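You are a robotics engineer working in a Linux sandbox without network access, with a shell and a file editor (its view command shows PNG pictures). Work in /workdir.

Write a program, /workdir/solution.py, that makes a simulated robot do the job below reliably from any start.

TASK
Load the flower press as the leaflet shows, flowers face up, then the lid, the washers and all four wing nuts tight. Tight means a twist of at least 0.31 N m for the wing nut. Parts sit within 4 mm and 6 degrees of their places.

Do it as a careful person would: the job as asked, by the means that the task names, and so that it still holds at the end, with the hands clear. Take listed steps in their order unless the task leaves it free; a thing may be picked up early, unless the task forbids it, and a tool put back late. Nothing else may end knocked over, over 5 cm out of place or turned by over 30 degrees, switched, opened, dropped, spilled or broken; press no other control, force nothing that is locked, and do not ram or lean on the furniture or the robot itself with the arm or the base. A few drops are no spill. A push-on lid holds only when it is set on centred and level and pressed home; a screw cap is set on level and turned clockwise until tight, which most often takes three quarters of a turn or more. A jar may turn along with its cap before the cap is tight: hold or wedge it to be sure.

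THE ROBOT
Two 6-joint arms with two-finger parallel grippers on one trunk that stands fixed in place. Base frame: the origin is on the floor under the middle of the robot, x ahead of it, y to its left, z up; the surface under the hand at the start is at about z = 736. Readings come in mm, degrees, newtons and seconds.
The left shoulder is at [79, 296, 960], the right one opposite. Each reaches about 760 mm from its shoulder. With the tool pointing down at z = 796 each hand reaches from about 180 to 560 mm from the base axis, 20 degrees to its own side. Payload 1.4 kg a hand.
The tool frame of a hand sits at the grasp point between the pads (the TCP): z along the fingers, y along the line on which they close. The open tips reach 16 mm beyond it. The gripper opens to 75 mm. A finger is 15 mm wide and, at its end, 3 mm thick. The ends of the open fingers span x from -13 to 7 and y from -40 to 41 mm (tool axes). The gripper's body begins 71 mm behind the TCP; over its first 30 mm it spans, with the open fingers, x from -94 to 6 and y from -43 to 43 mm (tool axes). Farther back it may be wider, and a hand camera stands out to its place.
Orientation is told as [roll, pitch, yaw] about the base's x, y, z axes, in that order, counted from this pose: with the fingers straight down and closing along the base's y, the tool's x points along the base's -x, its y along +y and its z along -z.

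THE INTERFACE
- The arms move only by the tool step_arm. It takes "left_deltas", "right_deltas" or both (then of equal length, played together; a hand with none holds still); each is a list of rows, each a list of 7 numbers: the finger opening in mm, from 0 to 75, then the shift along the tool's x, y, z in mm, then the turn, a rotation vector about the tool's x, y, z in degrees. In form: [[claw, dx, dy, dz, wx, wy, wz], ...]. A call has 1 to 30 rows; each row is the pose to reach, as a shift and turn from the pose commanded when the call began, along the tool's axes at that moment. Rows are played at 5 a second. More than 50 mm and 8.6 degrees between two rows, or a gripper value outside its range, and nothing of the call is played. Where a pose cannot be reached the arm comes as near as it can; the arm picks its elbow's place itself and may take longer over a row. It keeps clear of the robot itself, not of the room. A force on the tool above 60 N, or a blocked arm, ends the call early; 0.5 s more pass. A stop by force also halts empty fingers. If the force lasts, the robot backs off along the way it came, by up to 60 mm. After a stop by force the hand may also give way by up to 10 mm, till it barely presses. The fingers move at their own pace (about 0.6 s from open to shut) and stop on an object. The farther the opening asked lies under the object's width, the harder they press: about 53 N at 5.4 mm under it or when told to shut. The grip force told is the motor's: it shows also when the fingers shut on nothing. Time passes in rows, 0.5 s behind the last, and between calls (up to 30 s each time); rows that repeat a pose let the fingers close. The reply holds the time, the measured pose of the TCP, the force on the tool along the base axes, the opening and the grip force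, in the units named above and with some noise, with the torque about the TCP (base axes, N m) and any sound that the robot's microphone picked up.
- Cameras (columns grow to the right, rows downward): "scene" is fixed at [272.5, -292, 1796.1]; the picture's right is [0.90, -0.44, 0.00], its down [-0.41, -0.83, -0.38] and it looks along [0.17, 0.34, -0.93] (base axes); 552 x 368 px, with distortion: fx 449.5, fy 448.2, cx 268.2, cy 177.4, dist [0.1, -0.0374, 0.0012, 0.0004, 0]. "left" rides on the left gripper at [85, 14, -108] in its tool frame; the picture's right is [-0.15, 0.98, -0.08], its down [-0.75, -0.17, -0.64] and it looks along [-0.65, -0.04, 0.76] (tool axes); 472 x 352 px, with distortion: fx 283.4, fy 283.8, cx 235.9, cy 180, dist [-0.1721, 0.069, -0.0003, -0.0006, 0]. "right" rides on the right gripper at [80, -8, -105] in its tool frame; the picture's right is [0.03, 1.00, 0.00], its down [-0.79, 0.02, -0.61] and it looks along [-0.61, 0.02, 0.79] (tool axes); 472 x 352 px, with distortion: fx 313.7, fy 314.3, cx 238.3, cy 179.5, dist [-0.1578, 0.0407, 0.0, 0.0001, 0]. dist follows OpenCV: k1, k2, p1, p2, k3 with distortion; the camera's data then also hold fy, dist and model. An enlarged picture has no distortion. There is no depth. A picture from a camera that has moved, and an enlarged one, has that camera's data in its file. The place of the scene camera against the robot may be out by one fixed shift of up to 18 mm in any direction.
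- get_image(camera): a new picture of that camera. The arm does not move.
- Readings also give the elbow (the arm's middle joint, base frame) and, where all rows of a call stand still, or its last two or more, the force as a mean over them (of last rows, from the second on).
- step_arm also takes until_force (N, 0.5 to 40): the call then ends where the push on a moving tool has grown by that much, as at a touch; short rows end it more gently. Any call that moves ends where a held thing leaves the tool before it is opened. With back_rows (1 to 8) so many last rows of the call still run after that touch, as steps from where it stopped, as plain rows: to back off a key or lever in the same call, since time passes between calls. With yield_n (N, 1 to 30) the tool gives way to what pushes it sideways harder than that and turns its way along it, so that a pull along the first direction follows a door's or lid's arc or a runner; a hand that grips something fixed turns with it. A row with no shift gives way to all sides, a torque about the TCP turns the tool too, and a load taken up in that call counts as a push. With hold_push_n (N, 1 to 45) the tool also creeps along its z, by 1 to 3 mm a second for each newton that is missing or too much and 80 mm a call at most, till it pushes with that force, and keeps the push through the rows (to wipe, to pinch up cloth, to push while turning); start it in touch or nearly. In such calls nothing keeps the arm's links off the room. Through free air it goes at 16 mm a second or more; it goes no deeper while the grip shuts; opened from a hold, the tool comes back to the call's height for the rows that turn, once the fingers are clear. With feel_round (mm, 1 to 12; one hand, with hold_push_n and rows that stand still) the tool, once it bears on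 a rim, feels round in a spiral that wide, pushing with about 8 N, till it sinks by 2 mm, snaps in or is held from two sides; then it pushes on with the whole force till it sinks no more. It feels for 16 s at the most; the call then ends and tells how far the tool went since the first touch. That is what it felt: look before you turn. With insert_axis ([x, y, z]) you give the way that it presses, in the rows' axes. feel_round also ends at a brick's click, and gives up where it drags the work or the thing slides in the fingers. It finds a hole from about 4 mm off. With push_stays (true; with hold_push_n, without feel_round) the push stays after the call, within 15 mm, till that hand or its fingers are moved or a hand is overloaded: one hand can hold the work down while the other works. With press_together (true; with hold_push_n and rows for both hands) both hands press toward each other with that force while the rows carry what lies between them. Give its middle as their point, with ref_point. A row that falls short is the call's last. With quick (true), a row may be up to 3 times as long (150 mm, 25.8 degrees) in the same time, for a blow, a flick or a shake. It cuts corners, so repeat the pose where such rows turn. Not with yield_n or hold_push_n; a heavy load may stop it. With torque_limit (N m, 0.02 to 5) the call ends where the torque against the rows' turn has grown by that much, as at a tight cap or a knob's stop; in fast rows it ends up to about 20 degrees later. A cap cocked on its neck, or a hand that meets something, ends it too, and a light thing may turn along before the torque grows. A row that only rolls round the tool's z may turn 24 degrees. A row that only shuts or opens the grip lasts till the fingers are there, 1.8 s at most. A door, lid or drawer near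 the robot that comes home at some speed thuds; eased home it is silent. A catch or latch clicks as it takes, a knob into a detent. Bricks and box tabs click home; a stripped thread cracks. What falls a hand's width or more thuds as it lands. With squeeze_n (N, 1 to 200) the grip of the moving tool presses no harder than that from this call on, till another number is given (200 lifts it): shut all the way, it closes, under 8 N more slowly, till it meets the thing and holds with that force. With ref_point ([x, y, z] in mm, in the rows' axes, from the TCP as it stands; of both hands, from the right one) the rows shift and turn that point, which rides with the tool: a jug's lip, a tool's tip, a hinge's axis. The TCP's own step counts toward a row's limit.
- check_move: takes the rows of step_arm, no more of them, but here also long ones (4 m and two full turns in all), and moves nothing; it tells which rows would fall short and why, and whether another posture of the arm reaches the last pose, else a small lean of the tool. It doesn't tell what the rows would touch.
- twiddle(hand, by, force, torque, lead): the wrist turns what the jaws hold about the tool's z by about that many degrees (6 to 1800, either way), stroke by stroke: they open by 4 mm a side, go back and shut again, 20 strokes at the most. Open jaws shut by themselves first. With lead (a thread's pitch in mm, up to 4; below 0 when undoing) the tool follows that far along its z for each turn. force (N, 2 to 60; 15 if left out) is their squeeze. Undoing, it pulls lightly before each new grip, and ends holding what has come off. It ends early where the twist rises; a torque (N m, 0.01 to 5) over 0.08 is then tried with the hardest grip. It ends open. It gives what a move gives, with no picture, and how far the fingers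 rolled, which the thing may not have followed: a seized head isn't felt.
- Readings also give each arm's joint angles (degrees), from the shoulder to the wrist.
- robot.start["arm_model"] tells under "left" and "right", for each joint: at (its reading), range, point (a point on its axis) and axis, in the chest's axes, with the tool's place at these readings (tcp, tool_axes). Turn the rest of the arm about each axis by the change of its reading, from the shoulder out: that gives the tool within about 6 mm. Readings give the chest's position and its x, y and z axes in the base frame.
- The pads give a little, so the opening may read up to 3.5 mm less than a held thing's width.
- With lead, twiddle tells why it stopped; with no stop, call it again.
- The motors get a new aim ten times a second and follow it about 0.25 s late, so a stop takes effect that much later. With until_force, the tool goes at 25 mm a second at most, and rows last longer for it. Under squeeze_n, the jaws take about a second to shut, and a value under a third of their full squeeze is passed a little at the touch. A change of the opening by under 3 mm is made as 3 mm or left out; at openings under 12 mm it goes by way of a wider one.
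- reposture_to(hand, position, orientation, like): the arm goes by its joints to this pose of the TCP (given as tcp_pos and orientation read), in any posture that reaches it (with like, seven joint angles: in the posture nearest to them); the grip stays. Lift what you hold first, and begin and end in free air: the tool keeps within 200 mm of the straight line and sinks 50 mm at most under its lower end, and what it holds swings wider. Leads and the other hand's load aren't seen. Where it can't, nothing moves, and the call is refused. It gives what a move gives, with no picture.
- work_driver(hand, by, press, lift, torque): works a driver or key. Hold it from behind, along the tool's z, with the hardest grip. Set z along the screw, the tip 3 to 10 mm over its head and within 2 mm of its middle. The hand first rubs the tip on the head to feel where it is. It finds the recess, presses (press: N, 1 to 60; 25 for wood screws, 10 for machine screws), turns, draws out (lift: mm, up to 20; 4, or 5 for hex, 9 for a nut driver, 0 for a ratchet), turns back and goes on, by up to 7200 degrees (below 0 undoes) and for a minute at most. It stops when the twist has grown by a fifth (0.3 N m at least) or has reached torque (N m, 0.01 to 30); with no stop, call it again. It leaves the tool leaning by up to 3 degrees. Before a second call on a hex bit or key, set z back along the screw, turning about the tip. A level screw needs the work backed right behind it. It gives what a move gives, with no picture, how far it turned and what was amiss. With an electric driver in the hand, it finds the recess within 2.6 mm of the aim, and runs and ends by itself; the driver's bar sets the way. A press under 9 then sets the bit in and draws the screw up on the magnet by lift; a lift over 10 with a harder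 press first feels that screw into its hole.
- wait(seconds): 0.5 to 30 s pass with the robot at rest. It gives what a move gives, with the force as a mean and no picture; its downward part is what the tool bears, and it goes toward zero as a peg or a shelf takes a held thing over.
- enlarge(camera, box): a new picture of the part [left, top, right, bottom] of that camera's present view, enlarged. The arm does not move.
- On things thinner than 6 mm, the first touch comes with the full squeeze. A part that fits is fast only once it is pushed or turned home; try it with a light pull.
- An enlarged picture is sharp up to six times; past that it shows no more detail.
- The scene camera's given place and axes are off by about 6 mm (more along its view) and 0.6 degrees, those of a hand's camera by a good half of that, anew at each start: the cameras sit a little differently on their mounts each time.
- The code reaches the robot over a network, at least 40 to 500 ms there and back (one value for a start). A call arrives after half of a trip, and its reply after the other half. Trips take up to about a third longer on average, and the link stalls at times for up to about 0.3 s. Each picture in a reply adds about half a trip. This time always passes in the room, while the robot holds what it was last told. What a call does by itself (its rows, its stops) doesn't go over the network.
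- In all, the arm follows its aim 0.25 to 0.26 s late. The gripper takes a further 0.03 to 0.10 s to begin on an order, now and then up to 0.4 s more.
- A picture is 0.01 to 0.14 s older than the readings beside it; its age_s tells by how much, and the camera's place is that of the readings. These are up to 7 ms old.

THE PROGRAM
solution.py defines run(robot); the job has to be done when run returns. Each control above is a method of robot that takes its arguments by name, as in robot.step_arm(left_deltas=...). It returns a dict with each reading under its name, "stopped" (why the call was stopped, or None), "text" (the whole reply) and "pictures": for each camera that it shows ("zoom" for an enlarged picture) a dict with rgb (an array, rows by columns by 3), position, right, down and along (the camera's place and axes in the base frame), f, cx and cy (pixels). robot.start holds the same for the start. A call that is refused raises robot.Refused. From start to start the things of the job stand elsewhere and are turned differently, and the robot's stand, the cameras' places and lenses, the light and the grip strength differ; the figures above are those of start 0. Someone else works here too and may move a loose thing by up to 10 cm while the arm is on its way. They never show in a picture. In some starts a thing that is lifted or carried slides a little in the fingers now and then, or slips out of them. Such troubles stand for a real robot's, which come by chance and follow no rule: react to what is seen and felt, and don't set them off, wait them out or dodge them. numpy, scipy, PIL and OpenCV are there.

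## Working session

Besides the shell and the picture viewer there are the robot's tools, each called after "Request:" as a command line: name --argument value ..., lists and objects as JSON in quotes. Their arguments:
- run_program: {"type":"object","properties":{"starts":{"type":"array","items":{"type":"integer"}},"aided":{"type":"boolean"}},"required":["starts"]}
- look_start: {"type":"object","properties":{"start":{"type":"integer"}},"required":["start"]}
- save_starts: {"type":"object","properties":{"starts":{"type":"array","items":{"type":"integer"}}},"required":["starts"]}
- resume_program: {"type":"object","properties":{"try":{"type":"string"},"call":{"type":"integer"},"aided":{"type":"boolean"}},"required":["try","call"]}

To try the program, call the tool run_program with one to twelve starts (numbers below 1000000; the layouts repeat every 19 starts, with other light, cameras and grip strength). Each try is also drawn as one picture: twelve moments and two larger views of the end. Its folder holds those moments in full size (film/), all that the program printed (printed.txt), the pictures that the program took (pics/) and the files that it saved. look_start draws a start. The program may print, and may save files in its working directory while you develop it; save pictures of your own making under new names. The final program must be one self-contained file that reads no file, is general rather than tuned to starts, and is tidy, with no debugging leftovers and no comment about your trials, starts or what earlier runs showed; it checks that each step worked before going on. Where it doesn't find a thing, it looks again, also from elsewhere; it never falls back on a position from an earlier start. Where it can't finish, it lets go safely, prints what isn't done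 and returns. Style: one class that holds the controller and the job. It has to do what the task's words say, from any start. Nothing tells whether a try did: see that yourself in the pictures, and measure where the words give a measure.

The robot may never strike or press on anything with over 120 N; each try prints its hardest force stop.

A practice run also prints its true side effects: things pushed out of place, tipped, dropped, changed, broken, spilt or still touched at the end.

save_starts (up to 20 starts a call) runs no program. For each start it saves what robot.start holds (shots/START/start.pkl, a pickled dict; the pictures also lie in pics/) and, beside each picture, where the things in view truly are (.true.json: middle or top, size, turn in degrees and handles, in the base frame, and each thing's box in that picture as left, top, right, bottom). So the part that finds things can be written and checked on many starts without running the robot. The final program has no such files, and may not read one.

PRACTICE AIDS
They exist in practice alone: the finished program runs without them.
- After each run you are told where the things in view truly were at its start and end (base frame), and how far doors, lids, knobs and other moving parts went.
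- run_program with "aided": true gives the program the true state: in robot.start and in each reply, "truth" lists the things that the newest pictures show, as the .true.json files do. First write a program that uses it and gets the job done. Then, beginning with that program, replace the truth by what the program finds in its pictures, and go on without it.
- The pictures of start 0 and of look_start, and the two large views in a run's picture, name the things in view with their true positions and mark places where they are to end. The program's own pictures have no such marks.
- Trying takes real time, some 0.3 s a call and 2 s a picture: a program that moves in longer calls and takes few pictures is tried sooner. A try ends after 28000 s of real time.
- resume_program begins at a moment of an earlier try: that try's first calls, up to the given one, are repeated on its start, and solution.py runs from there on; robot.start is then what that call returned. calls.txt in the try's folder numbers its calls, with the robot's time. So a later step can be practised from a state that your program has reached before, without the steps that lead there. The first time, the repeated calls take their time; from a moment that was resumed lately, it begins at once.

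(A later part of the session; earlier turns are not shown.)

```bash
cd /workdir; cp -r src src_036; for r in runs/036_*; do echo == $r; grep -E '^(PLAN|FAULT|FLIPPED|CK|Not done|BUDGET|Traceback|FAIL|Budget)' $r/log.txt | cut -c1-140 | head -30; tail -2 $r/log.txt | cut -c1-200; done
```

```text
== runs/036_start38
PLAN 0 [('card', 0, 1, 0, 3, 0), ('card', 1, 1, 12, 13, -8), ('card', 2, 1, 3, 5, -1), ('flip', 3), ('card', 4, 1, 0, -8, 0), ('card', 5, 1,
CK STEP calibrate 5 t=7 real=6
CK STEP get_to_know 89 t=158 real=177
CK STEP arrange 188 t=342 real=392
FAULT ('card', 0, 1, 0, 3, 0)
CK spacer 212 t=385 real=444
FAULT ('card', 1, 1, 12, 13, -8)
CK daisy 289 t=516 real=647
FAULT ('card', 2, 1, 3, 5, -1)
CK spacer 369 t=651 real=847
FAULT flip
FLIPPED True [447.43 131.7  738.04]
CK flipped 404 t=714 real=936
CK pansy 489 t=848 real=1130
FAULT ('card', 4, 1, 0, -8, 0)
CK spacer 515 t=889 real=1180
FAULT ('card', 5, 1, -14, -6, -4)
CK fern 605 t=1034 real=1440
FAULT ('card', 6, 0.57, 0, 0, 0)
CK spacer 679 t=1146 real=1588
CK STEP load_cards 706 t=1193 real=1640
CK STEP load_cards 706 t=1193 real=1640
SUCCESS
== runs/036_start39
PLAN 1 [('card', 0, 1, 0, 65, 0), ('flip', 1), ('card', 2, 1, 6, -29, 13), ('card', 3, 0.84, 0, 0, 0), ('card', 4, 0.66, 0, 0, 0), ('card', 
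CK STEP calibrate 5 t=7 real=5
CK STEP get_to_know 89 t=165 real=182
CK STEP arrange 157 t=298 real=325
FAULT ('card', 0, 1, 0, 65, 0)
CK spacer 252 t=443 real=538
FAULT flip
FLIPPED True [432.38 100.23 747.48]
CK flipped 286 t=507 real=632
Traceback (most recent call last):
CK fail 605 t=1227 real=1534
KeyError: 'dev budget'
CK fail 605 t=1227 real=1534
== runs/036_start40
PLAN 2 [('card', 0, 1, 0, 25, 5), ('card', 1, 0.49, 0, 0, 0), ('card', 2, 1, 35, 44, -4), ('flip', 3), ('card', 4, 0.48, 0, 0, 0), ('card', 
CK STEP calibrate 5 t=10 real=8
CK STEP get_to_know 89 t=156 real=172
CK STEP arrange 271 t=483 real=563
FAULT ('card', 0, 1, 0, 25, 5)
Traceback (most recent call last):
CK fail 429 t=1027 real=1466
KeyError: 'dev budget'
CK fail 429 t=1027 real=1466
== runs/036_start41
PLAN 3 [('card', 0, 1, 3, 0, 0), ('flip', 1), ('card', 2, 0.45, 0, 0, 0), ('card', 3, 1, -9, 3, -30), ('card', 4, 0.78, 0, 0, 0), ('card', 5
CK STEP calibrate 5 t=6 real=5
CK STEP get_to_know 89 t=153 real=173
CK STEP arrange 193 t=347 real=395
FAULT ('card', 0, 1, 3, 0, 0)
CK spacer 276 t=475 real=599
FAULT flip
FLIPPED False [325.16 259.98 758.6 ]
CK flipped 306 t=515 real=656
CK daisy 395 t=614 real=826
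FAULT ('card', 2, 0.45, 0, 0, 0)
CK spacer 495 t=741 real=1021
FAULT ('card', 3, 1, -9, 3, -30)
CK fern 584 t=879 real=1233
FAULT ('card', 4, 0.78, 0, 0, 0)
CK spacer 668 t=1007 real=1457
FAULT ('card', 5, 0.55, 0, 0, 0)
CK pansy 745 t=1108 real=1599
FAULT ('card', 6, 1, -5, -10, -15)
CK spacer 830 t=1236 real=1774
CK STEP load_cards 859 t=1284 real=1824
CK STEP load_cards 859 t=1284 real=1824
SUCCESS
== runs/036_start43
PLAN 4 [('card', 0, 1, 0, -3, 3), ('card', 1, 1, 33, 29, -24), ('card', 2, 0.82, 0, 0, 0), ('flip', 3), ('card', 4, 0.87, 0, 0, 0), ('card',
CK STEP calibrate 5 t=7 real=6
CK STEP get_to_know 90 t=175 real=190
CK STEP arrange 184 t=358 real=386
FAULT ('card', 0, 1, 0, -3, 3)
CK spacer 208 t=403 real=439
FAULT ('card', 1, 1, 33, 29, -24)
Traceback (most recent call last):
CK fail 486 t=1072 real=1343
KeyError: 'dev budget'
CK fail 486 t=1072 real=1343
== runs/036_start44
PLAN 5 [('card', 0, 0.8, 0, 0, 0), ('flip', 1), ('card', 2, 1, 0, 3, 2), ('card', 3, 0.57, 0, 0, 0), ('card', 4, 0.33, 0, 0, 0), ('card', 5,
CK STEP calibrate 5 t=8 real=7
CK STEP get_to_know 91 t=155 real=177
CK STEP arrange 179 t=306 real=352
FAULT ('card', 0, 0.8, 0, 0, 0)
CK spacer 255 t=422 real=531
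FAULT flip
FLIPPED False [388.4  217.44 758.64]
CK flipped 285 t=463 real=591
CK daisy 337 t=520 real=691
FAULT ('card', 2, 1, 0, 3, 2)
Traceback (most recent call last):
CK fail 538 t=1081 real=1594
KeyError: 'dev budget'
CK fail 538 t=1081 real=1594
== runs/036_start46
PLAN 6 [('card', 0, 1, -3, 2, 0), ('card', 1, 1, -51, 5, 15), ('card', 2, 0.74, 0, 0, 0), ('flip', 3), ('card', 4, 0.33, 0, 0, 0), ('card', 
CK STEP calibrate 5 t=9 real=7
CK STEP get_to_know 89 t=186 real=200
CK STEP arrange 159 t=338 real=359
FAULT ('card', 0, 1, -3, 2, 0)
CK spacer 183 t=390 real=423
FAULT ('card', 1, 1, -51, 5, 15)
Traceback (most recent call last):
CK fail 337 t=969 real=1332
KeyError: 'dev budget'
CK fail 337 t=969 real=1332
== runs/036_start47
PLAN 7 [('card', 0, 0.7, 0, 0, 0), ('flip', 1), ('card', 2, 1, -5, -16, -6), ('card', 3, 1, 1, 50, -7), ('card', 4, 1, 7, 13, -13), ('card',
CK STEP calibrate 5 t=8 real=7
CK STEP get_to_know 89 t=151 real=168
CK STEP arrange 186 t=326 real=368
FAULT ('card', 0, 0.7, 0, 0, 0)
CK spacer 270 t=468 real=582
FAULT flip
FLIPPED True [482.51 128.21 746.97]
CK flipped 305 t=528 real=677
CK daisy 412 t=686 real=925
FAULT ('card', 2, 1, -5, -16, -6)
CK spacer 434 t=722 real=969
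FAULT ('card', 3, 1, 1, 50, -7)
Traceback (most recent call last):
CK fail 718 t=1416 real=1881
KeyError: 'dev budget'
CK fail 718 t=1416 real=1881
== runs/036_start48
PLAN 8 [('card', 0, 1, 0, 45, 10), ('card', 1, 0.94, 0, 0, 0), ('card', 2, 0.81, 0, 0, 0), ('flip', 3), ('card', 4, 1, -2, 5, 2), ('card', 5
CK STEP calibrate 5 t=8 real=7
CK STEP get_to_know 89 t=176 real=188
CK STEP arrange 209 t=414 real=455
FAULT ('card', 0, 1, 0, 45, 10)
CK spacer 295 t=581 real=712
FAULT ('card', 1, 0.94, 0, 0, 0)
CK daisy 386 t=747 real=964
FAULT ('card', 2, 0.81, 0, 0, 0)
CK spacer 528 t=1124 real=1571
FAULT flip
FLIPPED True [496.56  67.26 746.99]
CK flipped 554 t=1180 real=1647
CK pansy 632 t=1313 real=1825
FAULT ('card', 4, 1, -2, 5, 2)
CK spacer 720 t=1568 real=2094
FAULT ('card', 5, 1, 15, 8, 12)
CK fern 808 t=1736 real=2284
Traceback (most recent call last):
CK fail 1090 t=2660 real=3189
KeyError: 'dev budget'
CK fail 1090 t=2660 real=3189
== runs/036_start50
PLAN 9 [('card', 0, 0.9, 0, 0, 0), ('flip', 1), ('card', 2, 1, -33, 29, 17), ('card', 3, 1, 1, 2, 0), ('card', 4, 0.62, 0, 0, 0), ('card', 5
CK STEP calibrate 5 t=10 real=8
CK STEP get_to_know 91 t=162 real=183
CK STEP arrange 162 t=292 real=336
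FAULT ('card', 0, 0.9, 0, 0, 0)
CK spacer 238 t=417 real=504
FAULT flip
FLIPPED True [457.79 154.97 741.04]
CK flipped 262 t=467 real=569
Traceback (most recent call last):
CK fail 522 t=1062 real=1470
KeyError: 'dev budget'
CK fail 522 t=1062 real=1470
== runs/036_start51
PLAN 10 [('card', 0, 1, 60, 10, 10), ('card', 1, 1, -2, 2, 0), ('card', 2, 0.75, 0, 0, 0), ('flip', 3), ('card', 4, 1, 1, 0, -1), ('card', 5
CK STEP calibrate 5 t=7 real=5
CK STEP get_to_know 89 t=148 real=171
CK STEP arrange 236 t=391 real=454
FAULT ('card', 0, 1, 60, 10, 10)
Traceback (most recent call last):
CK fail 574 t=818 real=1355
KeyError: 'dev budget'
CK fail 574 t=818 real=1355
== runs/036_start55
PLAN 11 [('card', 0, 0.35, 0, 0, 0), ('flip', 1), ('card', 2, 0.62, 0, 0, 0), ('card', 3, 1, -5, -5, 8), ('card', 4, 0.92, 0, 0, 0), ('card'
CK STEP calibrate 5 t=7 real=5
CK STEP get_to_know 89 t=148 real=170
CK STEP arrange 201 t=347 real=403
FAULT ('card', 0, 0.35, 0, 0, 0)
CK spacer 275 t=445 real=551
FAULT flip
FLIPPED True [481.95 118.62 752.14]
CK flipped 300 t=492 real=618
CK daisy 426 t=681 real=881
FAULT ('card', 2, 0.62, 0, 0, 0)
CK spacer 495 t=784 real=1033
FAULT ('card', 3, 1, -5, -5, 8)
CK fern 576 t=904 real=1232
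FAULT ('card', 4, 0.92, 0, 0, 0)
CK spacer 683 t=1097 real=1554
FAULT ('card', 5, 1, 4, 1, 1)
CK pansy 714 t=1142 real=1604
FAULT ('card', 6, 0.39, 0, 0, 0)
CK spacer 1039 t=1513 real=2384
CK STEP load_cards 1066 t=1556 real=2426
CK STEP load_cards 1066 t=1556 real=2426
SUCCESS
```

```bash
cd /workdir; cat src/00_head.py src/55_find.py
```

```text
"""Loads a flower press as its leaflet shows and tightens the four wing nuts.

Lengths are in mm and angles in degrees. A pose is a 4 x 4 matrix.
"""
from contextlib import suppress
from functools import cache
from itertools import permutations, product
from types import SimpleNamespace as Record

import cv2
import numpy as np
from scipy import ndimage, sparse
from scipy.spatial import ConvexHull
from scipy.spatial.transform import Rotation

UP = np.array([0.0, 0.0, 1.0])
DOWN = np.diag([-1.0, 1.0, -1.0])
JOINTS = [0, 1, 3, 4, 5, 6]


def rot(vector):
    """Rotation matrix of a rotation vector."""
    return cv2.Rodrigues(np.radians(np.asarray(vector, float)))[0]


def rotvec(matrix):
    """Rotation vector of a rotation matrix."""
    return np.degrees(Rotation.from_matrix(matrix[:3, :3]).as_rotvec())


def spin(angle):
    """Rotation about the vertical."""
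    return rot([0, 0, angle])


def pose(rotation=None, place=(0, 0, 0)):
    result = np.eye(4)
    if rotation is not None:
        result[:3, :3] = rotation[:3, :3]
    result[:3, 3] = place
    return result


def inverse(frame):
    return pose(frame[:3, :3].T, -frame[:3, :3].T @ frame[:3, 3])


def apply(frame, points):
    return np.asarray(points, float) @ frame[:3, :3].T + frame[:3, 3]


def shifted(frame, shift):
    return pose(frame, frame[:3, 3] + shift)


def nudged(frame, change):
    """The pose after a shift and a turn about its own origin, both in the outer axes."""
    return pose(rot(change[3:6]) @ frame[:3, :3], frame[:3, 3] + change[:3])


def gap(goal, frame):
    """The change that nudges a pose to the goal."""
    return np.r_[goal[:3, 3] - frame[:3, 3], rotvec(goal[:3, :3] @ frame[:3, :3].T)]


def bearing(vector):
    return float(np.degrees(np.arctan2(vector[1], vector[0])))


def lean(frame):
    """Angle between a pose's z and the vertical."""
    return float(np.degrees(np.arccos(np.clip(frame[2, 2], -1, 1))))


def wrap(angle, period=360):
    return (angle + period / 2) % period - period / 2


def norm(vectors):
    return np.linalg.norm(vectors, axis=-1)


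def unit(vectors):
    return vectors / (norm(vectors)[..., None] + 1e-12)


def blur(image, sigma):
    return cv2.GaussianBlur(image, (0, 0), sigma)


def disc(radius):
    return cv2.getStructuringElement(cv2.MORPH_ELLIPSE, (2 * int(radius) + 1,) * 2)


def solid(points):
    """A convex part: its corners and the planes that bound it."""
    points = np.array(list(points), float)
    return Record(points=points, planes=np.unique(ConvexHull(points).equations.round(5), axis=0))


def block(length, width, low, high, x=0.0, y=0.0):
    return solid(product((x - length / 2, x + length / 2), (y - width / 2, y + width / 2), (low, high)))


def post(x, y, *profile):
    """An upright round part from pairs of radius and height."""
    angles = np.radians(np.arange(0, 360, 15))
    return solid((x + r * np.cos(a), y + r * np.sin(a), z) for r, z in profile for a in angles)


class FlowerPress:
    """The controller and the job."""

    def __init__(self, robot):
        self.robot = robot
        self.now = robot.start
        self.lenses = robot.start["pictures"]
        self.left = self.make_arm("left", 1)
        self.right = self.make_arm("right", -1)
        self.arms = (self.left, self.right)
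        self.table = 742.0
        self.table_tone = {}
        self.scale = 0.975
        self.things = []
        self.fitted = []
        self.faces = []
        self.papers = {}
        self.press = self.card_tray = self.parts_tray = self.tray_home = None
        self.scene_pose = self.camera_pose(self.lenses["scene"])
    # ------------------------------------------------------------------ finding things

    KIT = {"lid": 1, "base": 1, "card": 7, "nut": 4, "washer": 4}
    DOUBTFUL = 4
    WORKPLACE = np.array([460.0, 60.0]), np.array([320.0, 540.0])

    def survey(self, rows, arms):
        """Pictures of the table from above, in rows at these distances from the robot."""
        views = []
        for arm in arms:
            columns = range(530, 50, -90) if arm is self.left else range(0, -400, -95)
            for number, x in enumerate(rows):
                for y in columns[::(-1) ** number]:
                    self.peer(arm, np.array([x, y, self.table]), 340, 90)
                    views.append(self.look(arm))
        return views

    def loose(self, kind):
        return [thing for thing in self.things if thing.kind == kind]

    def lacks(self, kind):
        """Whether a part of a kind is unaccounted for; one that escaped many grasps may not be what it seems."""
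        sure = [thing for thing in self.loose(kind) if len(thing.tried) < self.DOUBTFUL]
        return len(sure) + len(self.on_press(kind)) < self.KIT[kind]

    def find_trays(self, views):
        """The two blue trays, the left one first."""
        top = self.overhead(views, np.array([480, 60, self.table + self.TRAY_TOP]), (320, 580), 2.0)
        blue = blur(top.tone[..., 1] - top.tone[..., 0], 0.7)
        level = 0.6 * np.percentile(blue[top.known], 93)
        found = []
        for contour in cv2.findContours((blue > level).astype(np.uint8), cv2.RETR_EXTERNAL, cv2.CHAIN_APPROX_NONE)[0]:
            box = cv2.minAreaRect(contour)
            if 105 < min(box[1]) and max(box[1]) < 175:
                corners = self.lift(top, cv2.boxPoints(box), self.table + self.TRAY_TOP)
                frame = pose(spin(wrap(bearing(corners[1] - corners[0]), 90)), np.r_[corners.mean(0)[:2], self.table])
                found.append(self.make_tray(frame, *np.ptp(apply(inverse(frame), corners), axis=0)[:2]))
        return sorted(found, key=lambda tray: -tray.frame[1, 3])

    def guesses(self, kind, views):
        """Things of a kind that the pictures may show anywhere on the table, the likeliest first."""
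        middle, half = self.WORKPLACE
        if kind == "nut":
            top = self.overhead(views, np.r_[middle, self.table + 8], half, 1.5, self.press_bulk())
            yellow = -blur(top.tone[..., 1], 1)
            yellow -= np.maximum(cv2.morphologyEx(yellow, cv2.MORPH_OPEN, disc(9)), -0.25)
            mass = blur(np.maximum(yellow - 0.08, 0) * (top.tone[..., 0] > -0.15), 5)
            peaks = np.argwhere((mass == cv2.dilate(mass, disc(9))) & (mass > 0.015))
            places = self.lift(top, peaks[np.argsort(-mass[tuple(peaks.T)]), ::-1], self.table + 8)
            return [self.make_thing(kind, pose(None, place - 8 * UP)) for place in places if place[0] < 655][:16]
        thing = self.make_thing(kind, pose(None, np.r_[middle, self.table + self.TRAY_TOP * (kind != "base")]))
        stances = [pose(spin(yaw), thing.frame[:3, 3]) for yaw in range(0, 180, 180 if kind == "washer" else 4)]
        found, unsized = [], kind in ("lid", "card") and not self.press
        for score, frame in self.scan(thing, views, stances, half, 6 + 3 * self.KIT[kind]):
            thing = self.make_thing(kind, frame)
            corners = apply(frame, self.corners(thing))
            best = sorted(views, key=lambda view: norm(view.frame[:3, 3] - frame[:3, 3])
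                          - 200 * self.in_sight(view, corners).mean())
            found.append((score + self.fit(thing, best[:2], [3, 3, 1, 0, 0, 3, 0.02 * unsized]), thing))
        self.dbg = found  # DEV
        return [thing for merit, thing in sorted(found, key=lambda pair: -pair[0]) if merit > 0.7]

    def clashes(self, thing):
        """Whether a thing would be where another is known to be."""
        place = self.middle(thing)
        for other in self.things if thing is self.press else self.others(thing):
            if other is thing or (thing is self.press and other.frame[2, 3] > self.table + 17):
                continue
            if other.kind == "tray" and thing.kind != "base":
                continue
            if other.kind in ("nut", "washer"):
                if thing.kind in ("nut", "washer") and norm((self.middle(other) - place)[:2]) < 11:
                    return True
            elif self.outside(other, place) < {"nut": -3, "washer": -3, "card": 12}.get(thing.kind, 25):
                above = {"base": np.inf, "lid": 22 if other.kind == "base" else 12}.get(thing.kind, 0.5)
                if place[2] < self.top_of(other) + above:
                    return True
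        return False

    def stances(self, thing, heights):
        """Poses in which a thing may rest at its place, on ground of these heights."""
        step = {"washer": 180, "nut": 12}.get(thing.kind, 4)
        turns = [spin(yaw) @ rot([tilt, 0, 0]) @ spin(roll)
                 for tilt, roll in thing.rests for yaw in range(0, 360 if tilt else 180, step)]
        return [self.resting(thing, turn, np.r_[self.middle(thing)[:2], height]) for height in heights for turn in turns]

    def resting(self, thing, turn, place):
        """The pose in which a thing, turned so, has its middle above a place and its lowest point level with it."""
        corners = self.corners(thing) @ turn.T
        return pose(turn, place - np.r_[(corners.min(0) + corners.max(0))[:2] / 2, corners[:, 2].min()])

    def underside(self, thing):
        """The height of the ground on which a thing rests."""
        lowest = apply(thing.frame, self.corners(thing))[:, 2].min()
        return min(self.grounds(thing), key=lambda height: abs(height - lowest))

    def grounds(self, thing):
        """The heights at which a thing may have come to rest at its place."""
        heights, bare = [], True
        for other in self.others(thing) if thing.kind not in ("base", "tray") else []:
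            beyond = self.outside(other, self.middle(thing))
            if other.kind == "tray" and beyond < 5:
                levels = {"nut": [self.TRAY_FLOOR], "washer": [self.TRAY_TOP, self.TRAY_FLOOR]}
                heights += [self.table + level for level in levels.get(thing.kind, [self.TRAY_TOP])]
                bare &= beyond > -5
            elif other.kind in ("base", "lid", "card") and beyond < 0:
                heights.append(self.top_of(other))
        return heights + [self.table] * bool(bare)

    @staticmethod
    def top_of(thing):
        return apply(thing.frame, thing.parts[1].points * thing.scale)[:, 2].mean()

    def read_face(self, card, view):
        """Which card it is, or None; turns its +x toward the flower's head or the fern's tip.

        A blotter that lies face down is told from a spacer by the colour of its paper.
        """
        def detail(image):
            fine, coarse = (blur(image * seen, sigma) / (blur(seen, sigma) + 1e-6) for sigma in (2.5, 5))
            return np.float32(np.tanh(8 * (fine - coarse)) * seen)

        top = self.overhead([view], self.middle(card), 70, 1.0)
        x, y = np.mgrid[-56:57, -22:23]
        pixels = self.project(top, apply(card.frame, np.dstack([x, y, 0 * x + self.CARD]) * card.scale))
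        seen, tone = self.sample(1.0 * top.known, pixels)[..., 0].round(), self.sample(top.tone, pixels)
        if hasattr(view, 'dev'): seen, tone = view.dev  # DEV
        if seen.mean() < 0.6:
            return None
        leaves = 1.0 * (np.hypot((x + 11.5 + 8.5 * np.sign(y)) / 1.4, np.abs(y) - 8) < 5)
        petals = np.abs(np.hypot(x - 33, y) - 9.5) < 5.5
        drawings = {"daisy": leaves - petals / 2, "pansy": leaves + petals, "fern": (x > -37) & (9 * np.abs(y) < 52 - x)}
        darkness = np.pad(detail(-tone[..., 2]), 6)
        likeness, face, way = max(
            (cv2.matchTemplate(darkness, detail(drawing[::way, ::way]), cv2.TM_CCORR_NORMED).max(), face, way)
            for face, drawing in drawings.items() for way in (1, -1))
        colours = tone[seen > 0][:, :2]
        paper = np.median(colours, axis=0)
        self.dbg = likeness, paper[0] - paper[1], np.percentile(norm(colours - paper), 92), np.linalg.norm(darkness), way  # DEV
        if likeness > 0.58:
            card.frame = card.frame @ pose(spin(90 - 90 * way))
        else:
            _, face = min([(0.2, "spacer")] + [(norm(known - paper), face) for face, known in self.papers.items()])
            if "spacer" in (face, card.face) or not self.press:
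                face, plain = "spacer", paper[0] > paper[1]
            else:
                plain = np.linalg.norm(darkness) < 6
            if not plain or np.percentile(norm(colours - paper), 92) > 0.2:
                return None
        card.face_down = likeness <= 0.58 and face != "spacer"
        self.papers.setdefault(face, paper)
        return face

    def looks_right(self, thing, view):
        """Whether a thing has its own colour where it is taken to be."""
        if thing.kind == "card":
            face = self.read_face(thing, view)
            thing.face = thing.face or face
            return face is not None and face == thing.face
        if thing.kind not in ("nut", "washer"):
            return True
        pixels = self.project(view, apply(thing.frame, self.corners(thing)))
        blue = np.percentile(self.sample(self.tone(view), 0.8 * pixels[:, None] + 0.2 * pixels[::5])[..., 1], 15)
        self.dbg = blue  # DEV
        return (blue < -0.2) == (thing.kind == "nut")

    def believable(self, thing, views, support):
        """Whether there is room for a thing where it was fitted and it looks right; a blank card must fit well."""
        return (not self.clashes(thing) and any(self.looks_right(thing, view) for view in views)
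                and support > 0.78 * thing.face_down)

    def spot(self, thing, views, half=18, heights=None):
        """Finds a thing near its last place in close pictures; returns how well it fits, or 0 if it is not there."""
        last, found = thing.frame, []
        small = thing.kind in ("nut", "washer")
        tilt = {"lid": 1.5, "nut": 3.0}.get(thing.kind, 0.0)
        stances = self.stances(thing, heights or [self.underside(thing)])
        for score, frame in self.scan(thing, views[:1], stances, half, 6):
            reversed_ = frame[2, 2] > 0.5 and frame[:, 0] @ last[:, 0] < 0
            thing.frame = frame @ pose(spin(180 * reversed_))
            agreeing = views[:1] + [self.aligned(view, thing) for view in views[1:]]
            support = self.fit(thing, agreeing, [2, 2, 0.3, tilt, tilt, 4], 3 if small else 5, slack=1.0)
            print('   spot', thing.kind, '%.2f %.2f' % (score, support), self.middle(thing), '%.0f %.0f' % (bearing(thing.frame[:, 0]), lean(thing.frame))) if not found else 0  # DEV
            sure = support > max(0.58, small * (0.95 - score)) and (score > 0.3 or thing.kind != "washer")
            if sure and self.believable(thing, agreeing, support):
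                doubt = norm((agreeing[-1].frame - views[-1].frame)[:3, 3]) / 100 + 0.2 * self.unlikely(thing)
                found.append((support + score - doubt, support, thing.frame, thing.face_down))
        _, support, thing.frame, thing.face_down = max(found, key=lambda entry: entry[0], default=(0, 0, last, False))
        return support

    def spot_askew(self, thing, views, half, least):
        """Finds a card or the lid leaning on something; tells whether it fits better so than a given share."""
        found, thing.rests = [(least, thing.frame, thing.face_down)], self.ASKEW
        heights = {min(self.grounds(thing)), max(self.grounds(thing))}
        if self.outside(self.press, self.middle(thing)) < half:
            heights |= {self.table + 35, self.table + 60}
        for _, thing.frame in self.scan(thing, views[:1], self.stances(thing, heights), half, 12):
            for reach in (12, 5):
                support = self.fit(thing, views, [3, 3, 4, 6, 6, 4], reach, slack=1.0)
            print('   askew %.2f %.2f' % (_, support), self.middle(thing), '%.0f %.0f' % (bearing(thing.frame[:, 0]), lean(thing.frame)))  # DEV
            if lean(thing.frame) < 65 and self.believable(thing, views, support):
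                found.append((support, thing.frame, thing.face_down))
        support, thing.frame, thing.face_down = max(found, key=lambda entry: entry[0])
        thing.rests = [(0, 0)]
        return support > least

    def aligned(self, view, thing):
        """A view with its camera shifted a little, so that it shows a thing where that is taken to be."""
        for _, frame in self.scan(thing, [view], [thing.frame], 8, 1):
            return Record(**{**vars(view), "frame": shifted(view.frame, (thing.frame - frame)[:3, 3])})
        return view

    def unlikely(self, thing):
        """Whether a washer would be level with its rail but beside it, or right at the rail but lower."""
        if thing.kind != "washer":
            return False
        x, y, z = apply(inverse(self.parts_tray.frame), thing.frame[:3, 3])
        return (abs(x - self.WASHER_RAIL) < 8 and abs(y) < 105) != (abs(z - self.TRAY_TOP) < 4)

    def close_up(self, arm, thing, margin=22):
        return self.look(arm, self.around(self.middle(thing), np.abs(self.corners(thing)[:, 0]).max() + margin))

    def inspect(self, arm, thing, half=18):
        """Looks at a thing from above and from aside; tells whether it is within a distance of its place."""
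        views = []
        for yaw, slant in ((90, 0), (0, 24)):
            self.peer(arm, self.middle(thing), 265 + half, yaw, slant)
            views.append(self.close_up(arm, thing, half + 6))
        if thing.kind == "nut":
            thing.rests = self.NUT_RESTS
        heights = self.grounds(thing)
        support = self.spot(thing, views, half, heights) or self.spot(thing, views[::-1], half, heights)
        doubtful = thing.kind in ("card", "lid") and self.press and support < 0.86
        thing.askew = doubtful and self.spot_askew(thing, views, half, max(0.72, support + 0.08))
        tilt = min((tilt for tilt, _ in thing.rests), key=lambda tilt: abs(tilt - lean(thing.frame)))
        thing.rests = [rest for rest in thing.rests if rest[0] == tilt]
        return support > 0 or thing.askew

    def find_again(self, thing, half, arm=None):
        """Tells whether a loose thing is within a distance of its last place, and forgets it otherwise."""
        there = self.inspect(arm or self.nearer_arm(self.middle(thing)), thing, half)
        if not there:
            self.forget(thing)
        return there

    def forget(self, thing):
        self.things = [other for other in self.things if other is not thing]

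    def nearer_arm(self, place):
        return min(self.arms, key=lambda arm: norm(place[:2] - arm.shoulder[:2]))

    def take_stock(self, kinds, rows, arms=None):
        """Looks over the table for the trays and for the missing things of these kinds."""
        views = self.survey(rows, arms or self.arms)
        for tray in self.find_trays(views):
            known = [other for other in self.loose("tray") if self.outside(other, tray.frame[:3, 3]) < 50]
            if known:
                self.relocate(known[0], tray.frame)
            else:
                self.things.append(tray)
        for kind in kinds:
            spots = product((-52, 0, 52) if self.on_press("lid") else (-22, 22), (-22, 22))
            on_top = [self.make_thing(kind, self.press.frame @ pose(None, [x, y, 60])) for x, y in spots if self.press]
            for thing in self.guesses(kind, views) + on_top if self.lacks(kind) else []:
                if self.lacks(kind) and not self.clashes(thing):
                    if self.inspect(self.nearer_arm(self.middle(thing)), thing, 25):
                        self.things.append(thing)
            if kind == "card" and self.loose(kind) and not self.press:
                self.rescale(np.median([card.scale for card in self.loose(kind)]) - 0.01)

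    def rescale(self, scale):
        self.scale = scale
        for thing in self.things:
            if thing.kind != "tray":
                thing.scale = scale
```

```bash
cd /workdir; cat src/60_hands.py
```

```text
    # ------------------------------------------------------------------ grasping

    SQUEEZE = {"card": 7, "lid": 50, "washer": 20, "nut": 25, "base": 25, "tray": 50}
    WIDTHS = {"card": (43, 55), "lid": (19, 27), "washer": (13.5, 19), "nut": (1.2, 34), "base": (1.5, 68),
              "tray": (1.5, 7)}
    BARRED = 200.0

    def clearance(self, tool, claw, held=None):
        """How much room the hand has beside it in a pose; its fingertips may just touch the ground."""
        hand = self.hand_at(shifted(tool, 3 * UP), claw)
        points = apply(hand.frame, self.hand_points(claw))
        room = points[:, 2].min() - self.table
        for other in self.others(held):
            near = points[self.outside(other, points) < 25]
            if len(near):
                room = min(room, self.distance(other, near), self.distance(hand, apply(other.frame, self.corners(other))))
        return room

    def strain(self, arm, tool, claw, held=None):
        """A cost for a pose that grows as reach and room get tight, and passes BARRED where they fail."""
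        reach = min(self.solve(arm, shifted(tool, height * UP))[1] for height in (0, 45))
        if reach < 3:
            return 2 * self.BARRED - reach
        room = self.clearance(tool, claw, held)
        return 20 / min(reach, 25) + (10 / min(room, 5) if room > 2 else self.BARRED + 10 - 5 * room)

    def holds(self, thing):
        """Ways to take a thing: the spot under the fingertips, the hand's yaw against the thing's,
        how far ahead of the spot the fingers are, their pitch, roll and opening, and a cost."""
        around = range(0, 360, 15)
        if thing.kind == "tray":
            rim = thing.parts[1].points[:, 0].mean()
            return [((rim, y, 5), yaw, 0, 0, 0, 26, 0) for y in (-70, 0, 70) for yaw in (-90, 90)]
        if thing.kind == "base" and any(part.kind == "lid" for part in self.fitted):
            return [((0, 0, 67), yaw, 0, pitch, 0, 45, pitch / 10) for yaw, pitch in product(around, (0, 20))]
        if thing.kind == "base":
            pairs = product((-52, 52), (0, 180), (0, 15, 30))
            return ([((x, 0, 54), yaw, 0, pitch, 0, 75, pitch / 20) for x, yaw, pitch in pairs]
                    + [((x, y, 58), yaw, 0, 35, 0, 26, 12) for x, y in self.STUDS for yaw in around[::2]])
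        if thing.kind == "card":
            return self.card_holds(thing)
        if thing.kind == "lid":
            return [((0, 0, 17), yaw, 0, pitch, 0, 50, pitch / 10 + abs(wrap(yaw - 90, 180)) / 60)
                    for yaw, pitch in product(around, range(0, 45, 8))]
        if thing.kind == "washer":
            return [((0, 0, low), yaw, 0, pitch, roll, 32, low + pitch / 5 + abs(roll) / 3)
                    for low, yaw, pitch, roll in product((-4.5, -0.4), around, range(0, 45, 8), (0, -7, 7))
                    if low < -1 or not roll]
        if lean(thing.frame) < 45:
            return [((0, 0, low), yaw, ahead, pitch, 0, 18, low / 3 + pitch / 5)
                    for (low, ahead), yaw, pitch in product(((6.5, 14), (9, 13), (11.5, 12)), (0, 180), (0, 15, 30))]
        to_stand_up = [(90, pitch, (45 - pitch) / 5) for pitch in (27, 36, 45) if lean(thing.frame) - pitch < 77]
        to_lay_better = [(yaw, pitch, 9 + pitch / 10) for yaw, pitch in product((-90, 90), (0, 20, 35))]
        by_wing_tips = [((0, 0, 13), yaw, 0, pitch, 0, claw, cost + (claw < 45))
                        for (yaw, pitch, cost), claw in product(to_stand_up + to_lay_better, (39, 45))]
        return by_wing_tips + [((0, 0, 9), yaw + half, 0, pitch, 0, 30 + abs(yaw) / 4, 18 + abs(yaw) / 5 + pitch / 10)
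                               for yaw, half, pitch in product(range(-60, 61, 20), (0, 180), (0, 20, 35))]

    def card_holds(self, card):
        """A card is taken across its width: near its middle, or by an end to turn it over."""
        raised = card.frame[2, 3] > self.table + 17
        by_end = [((x, 0, low), yaw, 0, pitch, 0, 68, low + pitch / 3 - 25)
                  for (x, yaw), low, pitch in product(((48, 0), (-48, 180)), (-4.5, -0.4), (-16, -24, -32))
                  if card.face_down and not raised]
        if card.askew:
            ways = product((-4.5, -0.4), (0, 180), (-13, 0, -26), (5, -10, 20), (68, 60))
            return by_end + [((0, 0, low), yaw, ahead, pitch, 0, claw, low + abs(ahead + 13) / 5 + abs(pitch - 5) / 3)
                             for low, yaw, ahead, pitch, claw in ways]
        ways = product((1,) if raised else (-4.5, -2, -0.4), (0, 180), (5, -10, 20), (0, -3, 3))
        return by_end + [((0, 0, low), yaw, -13, pitch, roll, 68, low + abs(roll) + abs(pitch - 5))
                         for low, yaw, pitch, roll in ways if low < -1 or not roll]

    def grasp_pose(self, thing, spot, yaw, ahead, pitch, roll):
        """The tool's pose for one of a thing's holds; beside a lying nut the fingertips touch the ground."""
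        if thing.askew:
            return thing.frame @ self.grasp_pose(self.make_thing(thing.kind, np.eye(4)), spot, yaw, ahead, pitch, roll)
        yaw += bearing(thing.frame[:, 0])
        place = apply(thing.frame, np.multiply(spot, thing.scale)) + spin(yaw)[:, 0] * ahead
        lowest = place[2] if lean(thing.frame) < 45 else apply(thing.frame, self.corners(thing))[:, 2].min() - 0.4
        tool = self.aimed(place, yaw, pitch, roll, point=(0.5 + pitch / 18, 0, 10))
        return shifted(tool, UP * (lowest - apply(tool, [(6.5, 0, 16), (-5.5, 0, 16)])[:, 2].min()))

    def choose_grasp(self, thing, errand):
        """The best hand and grasp for a thing, or None; errand gives the cost of what follows."""
        best, least = None, self.BARRED
        for *hold, claw, cost in sorted(self.holds(thing), key=lambda hold: hold[-1]):
            tool = self.grasp_pose(thing, *hold)
            cost += 3 * thing.tried.count(hold)
            for arm in self.arms if cost + 2.8 < least else ():
                total = cost + self.strain(arm, tool, claw)
                if total < least:
                    total += errand(arm, thing, inverse(tool) @ thing.frame)
                if total < least:
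                    best, least = Record(arm=arm, hold=hold, claw=claw), total
        print('grasp', thing.kind, self.middle(thing), best and (best.arm.name, best.hold, best.claw, '%.1f' % least))  # DEV
        return best

    def seize(self, thing, grasp):
        """Closes a hand on a thing, unless the thing is no longer where it was."""
        def goal(height=0):
            return shifted(self.grasp_pose(thing, *grasp.hold), height * UP)

        def seen(reach):
            view = self.close_up(arm, thing, 10)
            slant = norm(unit(self.middle(thing) - view.frame[:3, 3])[:2])
            return self.best_fit(thing, self.nearby(thing), [view], [2, 2, 1.5 * slant ** 5, 0, 0, 3], reach) > 0.5

        arm, expected = grasp.arm, thing.frame
        self.travel(arm, goal(35), grasp.claw)
        self.anchor(arm)
        there = seen(8) if thing.kind == "tray" or thing.askew else self.spot(thing, [self.close_up(arm, thing)])
        if not there or self.apart(thing, expected, thing.frame) > 12 or thing.frame[:, 0] @ expected[:, 0] < 0:
            return False
        self.move(arm, goal(22), goal(1), step=5)
        for attempt in range(4):
            if not seen(4):
                break
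            self.settle(arm, goal(), within=0.7, angle=1.0, tries=4)
            print('   settled', gap(goal(), self.hand(arm)), arm.q)  # DEV
            if attempt and norm(gap(goal(), self.hand(arm))[:3]) < attempt + 0.3:
                return self.close_on(arm, thing)
        self.move(arm, shifted(self.hand(arm), 35 * UP))
        return False

    def shut(self, arm, thing):
        """Closes the fingers until they stop, as hard as suits a thing; returns their opening."""
        for rows in (4, 1, 1, 1):
            if self.opening(arm) - self.grip(arm, 0, rows, squeeze_n=self.SQUEEZE[thing.kind]) < 0.5:
                break
        return self.opening(arm)

    def close_on(self, arm, thing):
        """Shuts a hand and notes how the thing has come to sit in it; tells whether it met the thing."""
        self.shut(arm, thing)
        middle, starts, tilt = self.middle(thing), self.nearby(thing), 5 * (thing.kind == "nut")
        if tilt:
            starts = [pose(spin(yaw), middle) @ shifted(thing.frame, -middle) for yaw in (0, -15, 15, -30, 30)]
        spread = [2, 2, 0.1 + tilt / 10, tilt, tilt, 3 + tilt]
        self.best_fit(thing, starts, [self.close_up(arm, thing, 10)], spread, 4, enough=0.85)
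        thing.taken_at, thing.width = self.hand(arm), self.opening(arm)
        thing.grip = thing.first_grip = inverse(thing.taken_at) @ thing.frame
        print('  seized', self.opening(arm), gap(self.hand(arm), self.grasp_pose(thing, *thing.tried[-1])))  # DEV
        least, most = self.WIDTHS[thing.kind]
        if least <= thing.width <= most:
            return True
        self.let_go(arm)
        return False

    def pick_up(self, thing, errand):
        """Lifts a thing; returns the arm that holds it, or None once the thing has been looked for anew."""
        grasp = self.choose_grasp(thing, errand)
        thing.tried.append(grasp and grasp.hold)
        if grasp and self.seize(thing, grasp):
            arm = grasp.arm
            arm.held, arm.load = thing, np.r_[UP * (thing.kind == "lid"), 0, 0, 0]
            if self.move(arm, shifted(self.hand(arm), 25 * UP), step=5) and self.see_held(arm):
                return arm
            if self.opening(arm) > 1.2:
                self.move(arm, shifted(thing.taken_at, 2 * UP), step=5)
            self.let_go(arm)
        if self.find_again(thing, 30):
            barred = thing.tried[-2:] == [None, None]
            stubborn = len(thing.tried) % 3 == 0 and self.underside(thing) < self.table + 8
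            if thing.kind == "card" and thing.tried == [None]:
                self.shift_tray(self.tray_berth(self.press.frame))
            elif barred or stubborn:
                self.draw_clear(thing)
                self.find_again(thing, 30)
        return None

    def draw_clear(self, thing):
        """Draws a thing that no grasp fits into the open, with the fingertips on top of it.

        A card that is caught between the studs is rubbed lengthwise instead, so that it drops into place.
        """
        place, last, choices = self.middle(thing), thing.frame, [(self.BARRED, None, None, None)]
        top = apply(last, [0, 0, 33]) if thing.kind == "lid" else place + 3 * UP
        ways = [40 * spin(angle)[:, 0] for angle in range(0, 360, 20)]
        if thing.kind == "card" and norm((place - self.middle(self.press))[:2]) < 12:
            ways = [12 * (-1) ** len(thing.tried) * self.press.frame[:3, 0]]
        for way in ways:
            lane = place + 5 * UP * (thing.kind != "nut") + np.outer((0.3, 0.6, 1, 1.3), way)
            thing.frame, thing.askew = shifted(last, way), False
            if thing.kind in ("card", "lid"):
                thing.frame = pose(spin(bearing(last[:, 0])), [*thing.frame[:2, 3], max(self.grounds(thing))])
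            if min(self.distance(other, lane) for other in self.others(thing)) > 4:
                stuck, remote = self.choose_grasp(thing, lambda *_: 0) is None, abs(place[0] + way[0] - 380)
                uphill = -(way @ last[:3, 2]) * (thing.kind != "nut")
                for arm, yaw, pitch in product(self.arms, range(0, 360, 30), (0, 25, 50)):
                    tool = self.aimed(top, yaw, pitch, point=(min(pitch, 6), 0, 16))
                    cost = sum(self.strain(arm, shifted(tool, shift), 6, thing) for shift in (0, way))
                    choices.append((cost + 40 * stuck + pitch / 5 + remote / 10 + uphill / 4, arm, tool, way))
        _, arm, tool, way = min(choices, key=lambda choice: choice[0])
        thing.frame = last
        print('draw', '%.1f' % _, way, tool is not None and (bearing(-tool[:, 0]), lean(tool)))  # DEV
        if arm and self.travel(arm, shifted(tool, 23 * UP), 6):
            sunk = 7 + (thing.kind != "nut") * (last[2, 3] - apply(last, self.corners(thing))[:, 2].min())
            self.move(arm, *(shifted(tool, shift) for shift in (-7 * UP, way - sunk * UP, way + 23 * UP)), step=4)
            thing.frame = shifted(last, 0.6 * way)

    def still_holds(self, arm):
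        """Whether the fingers are as far apart as when they closed on what they hold."""
        return abs(self.opening(arm) - arm.held.width) < 0.5 + 0.3 * min(arm.held.width, 10)

    def see_held(self, arm, views=None):
        """Measures how a thing sits in the fingers; tells whether it is still there, about as it was taken."""
        thing, tool = arm.held, self.hand(arm)
        thing.frame = tool @ thing.grip
        if not self.still_holds(arm):
            return False
        views = views or [self.close_up(arm, thing, 12)]
        starts = [tool @ nudged(thing.grip, np.array([x, 0, 0, 0, pitch, 0]))
                  for pitch, x in product((0, -10, 10), (0, -2.5, 2.5, -5, 5))]
        support = self.best_fit(thing, starts, views, (2.5, 1, 2.5, 1.5, 3, 2), 4, tool)
        print('   held %.2f %d' % (support, self.tries), gap(inverse(tool) @ thing.frame, thing.grip), self.opening(arm))  # DEV
        if support > 0.55:
            thing.grip = inverse(tool) @ thing.frame
        return support > 0.55 and norm(gap(thing.grip, thing.first_grip)[3:5]) < 25

    def let_go(self, arm):
        """Opens a hand a little and draws it up."""
        if arm.held:
            arm.held.frame = self.hand(arm) @ arm.held.grip
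        self.grip(arm, min(75, max(self.opening(arm) + 12, 18)))
        arm.held, arm.load = None, np.zeros(6)
        self.move(arm, shifted(self.hand(arm), 35 * UP), step=8)

    def fetch(self, kind, face, errand, placed):
        """Gets a loose thing of a kind into a hand, unless it has fallen into its place; returns the thing.

        What has strayed onto the press is taken first.
        """
        def trouble(thing):
            on_press = self.outside(self.press, self.middle(thing)) < 0
            return thing.frame[0, 3] + 3 * lean(thing.frame) + 150 * len(thing.tried) - 1500 * on_press

        searches = 0
        for _ in range(30):
            choice = [thing for thing in self.loose(kind) if thing.face == face]
            strayed = kind == "card" and not searches and self.lacks(kind)
            if strayed or all(len(thing.tried) >= self.DOUBTFUL + 2 * searches for thing in choice):
                searches += 1
                if searches > 3:
                    break
                self.take_stock([kind], [(500,), (250, 420, 590), (300, 470)][searches - 1])
                continue
            thing = min(choice, key=trouble)
            if thing.face_down:
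                self.turn_over(thing)
            elif kind == "nut" and lean(thing.frame) > 45:
                self.set_aside(thing)
            elif placed(thing) or self.pick_up(thing, errand):
                return thing
        raise RuntimeError(f"no {face or kind} could be {'picked up' if choice else 'found'}")

    def turn_over(self, card):
        """Stands a card on its end and lets it tip over, or else lays it where it can be taken by an end."""
        def feasible(tips, flat, tool):
            wrist = self.chain(arm, self.solve(arm, tool)[0])[2][3:5]
            wrist = np.vstack([wrist, np.linspace(wrist[1], apply(tool, [-44, 0, -130]), 4)])
            if self.strain(arm, tool, 62, card) > 8 or self.distance(self.press, wrist) < 65:
                return False
            card.frame, card.askew, card.face_down = flat, False, not tips
            then = self.choose_grasp(card, lambda *_: 0)
            return then and (tips or then.hold[0][0])

        arm = self.pick_up(card, lambda arm, *_: 5 * (arm is self.right))
        if not arm:
            return
        card.tried, choices = [], []
        end = np.sign(inverse(card.grip)[0, 3])
        for x, y, yaw in product(range(260, 600, 25), range(-200, 450, 25), range(0, 360, 20)):
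            flat = pose(spin(yaw), [x, y, self.table])
            edge = self.footprint(card, flat)
            room = min(edge[:, 0].min() - 210, *(self.outside(other, edge).min() for other in self.others(card)))
            stretch = norm((flat[:3, 3] - arm.shoulder)[:2])
            for tilt, rise in ((0, 1), (112, 3), (112, 20), (112, 40)) if room > 8 else ():
                stance = self.resting(card, spin(yaw) @ rot([0, -end * tilt, 0]), apply(flat, [end * tilt / 3, 0, rise]))
                cost = 40 * (not tilt) + rise / 4 + max(stretch - 330 - tilt, 0) / 6 - min(room, 40) / 3
                choices.append((cost + 8 * (x < 300 and abs(y) < 120), tilt > 0, flat, stance @ inverse(card.grip)))
        choices.sort(key=lambda choice: choice[0])
        self.put_down(arm, next((choice[3] for choice in choices if feasible(*choice[1:])), card.taken_at))

    def set_aside(self, nut, reserved=()):
        """Puts a nut on a free spot near the robot, as nearly upright as the hand can turn it."""
        arm = self.pick_up(nut, lambda arm, *_: 5 * (arm is self.left))
        if arm:
            nut.tried = []
            self.put_down(arm, self.berth(arm, nut, reserved))

    def berth(self, arm, nut, reserved):
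        """The tool's pose for setting a nut down; should it stay on its side, the next grasp can stand it up."""
        def placed(tilt, yaw=0, spot=np.zeros(3)):
            return self.resting(nut, spin(yaw) @ rot([tilt, 0, 0]), spot) @ inverse(nut.grip)

        def drop(tilt):
            return max(0.0, -apply(placed(tilt), self.hand_points(44))[:, 2].min())

        def awkward(tilt):
            pitch, roll = placed(tilt)[2, :2]
            return max(0, pitch - 0.56, -pitch - 0.72, abs(roll) - 0.2, drop(tilt) / 40 - 0.1)

        tilt = min((0, 10, 20, 28, 35, 41, 96, 118), key=awkward)
        spots = np.array(list(product(range(220, 420, 20), range(-380, 400, 20), [self.table + drop(tilt) + 0.5])))
        room = np.min([self.outside(other, spots) for other in (*self.others(nut), *reserved)], axis=0)
        stretch = np.abs(norm((spots - arm.shoulder)[:, :2]) - 290)
        at_trunk = (spots[:, 0] < 290) & (np.abs(spots[:, 1]) < 190)
        merit = np.minimum(room, 55) - (stretch / 35) ** 2 - 25 * (spots[:, 1] > -130) - 25 * at_trunk
        choices = []
        for rank, spot in enumerate(spots[np.argsort(-merit)[:40:2]]):
            for yaw in range(0, 360, 15):
                cost = rank / 5 + self.strain(arm, placed(tilt, yaw, spot), 44, nut)
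                if tilt > 30 and cost < self.BARRED:
                    cost += min(self.strain(arm, self.aimed(spot + 15 * UP, yaw + 90, 45), 45, nut), 50)
                choices.append((cost, placed(tilt, yaw, spot)))
            if min(cost for cost, _ in choices) < rank + 8:
                break
        print('  berth', tilt, '%.1f' % drop(tilt), rank, *[(c, t[:3, 3], bearing(-t[:, 0])) for c, t in [min(choices, key=lambda pair: pair[0])]])  # DEV
        return min(choices, key=lambda pair: pair[0])[1]

    def put_down(self, arm, tool):
        """Lets go of the held thing with the hand in a pose, and looks where it has come to rest."""
        thing = arm.held
        if self.travel(arm, shifted(tool, 15 * UP)) and self.move(arm, tool, step=4):
            self.settle(arm, tool, within=(3, 3, 0.8), angle=2, tries=2)
        self.let_go(arm)
        self.find_again(thing, 50 if thing.kind == "card" else 25, arm)
```

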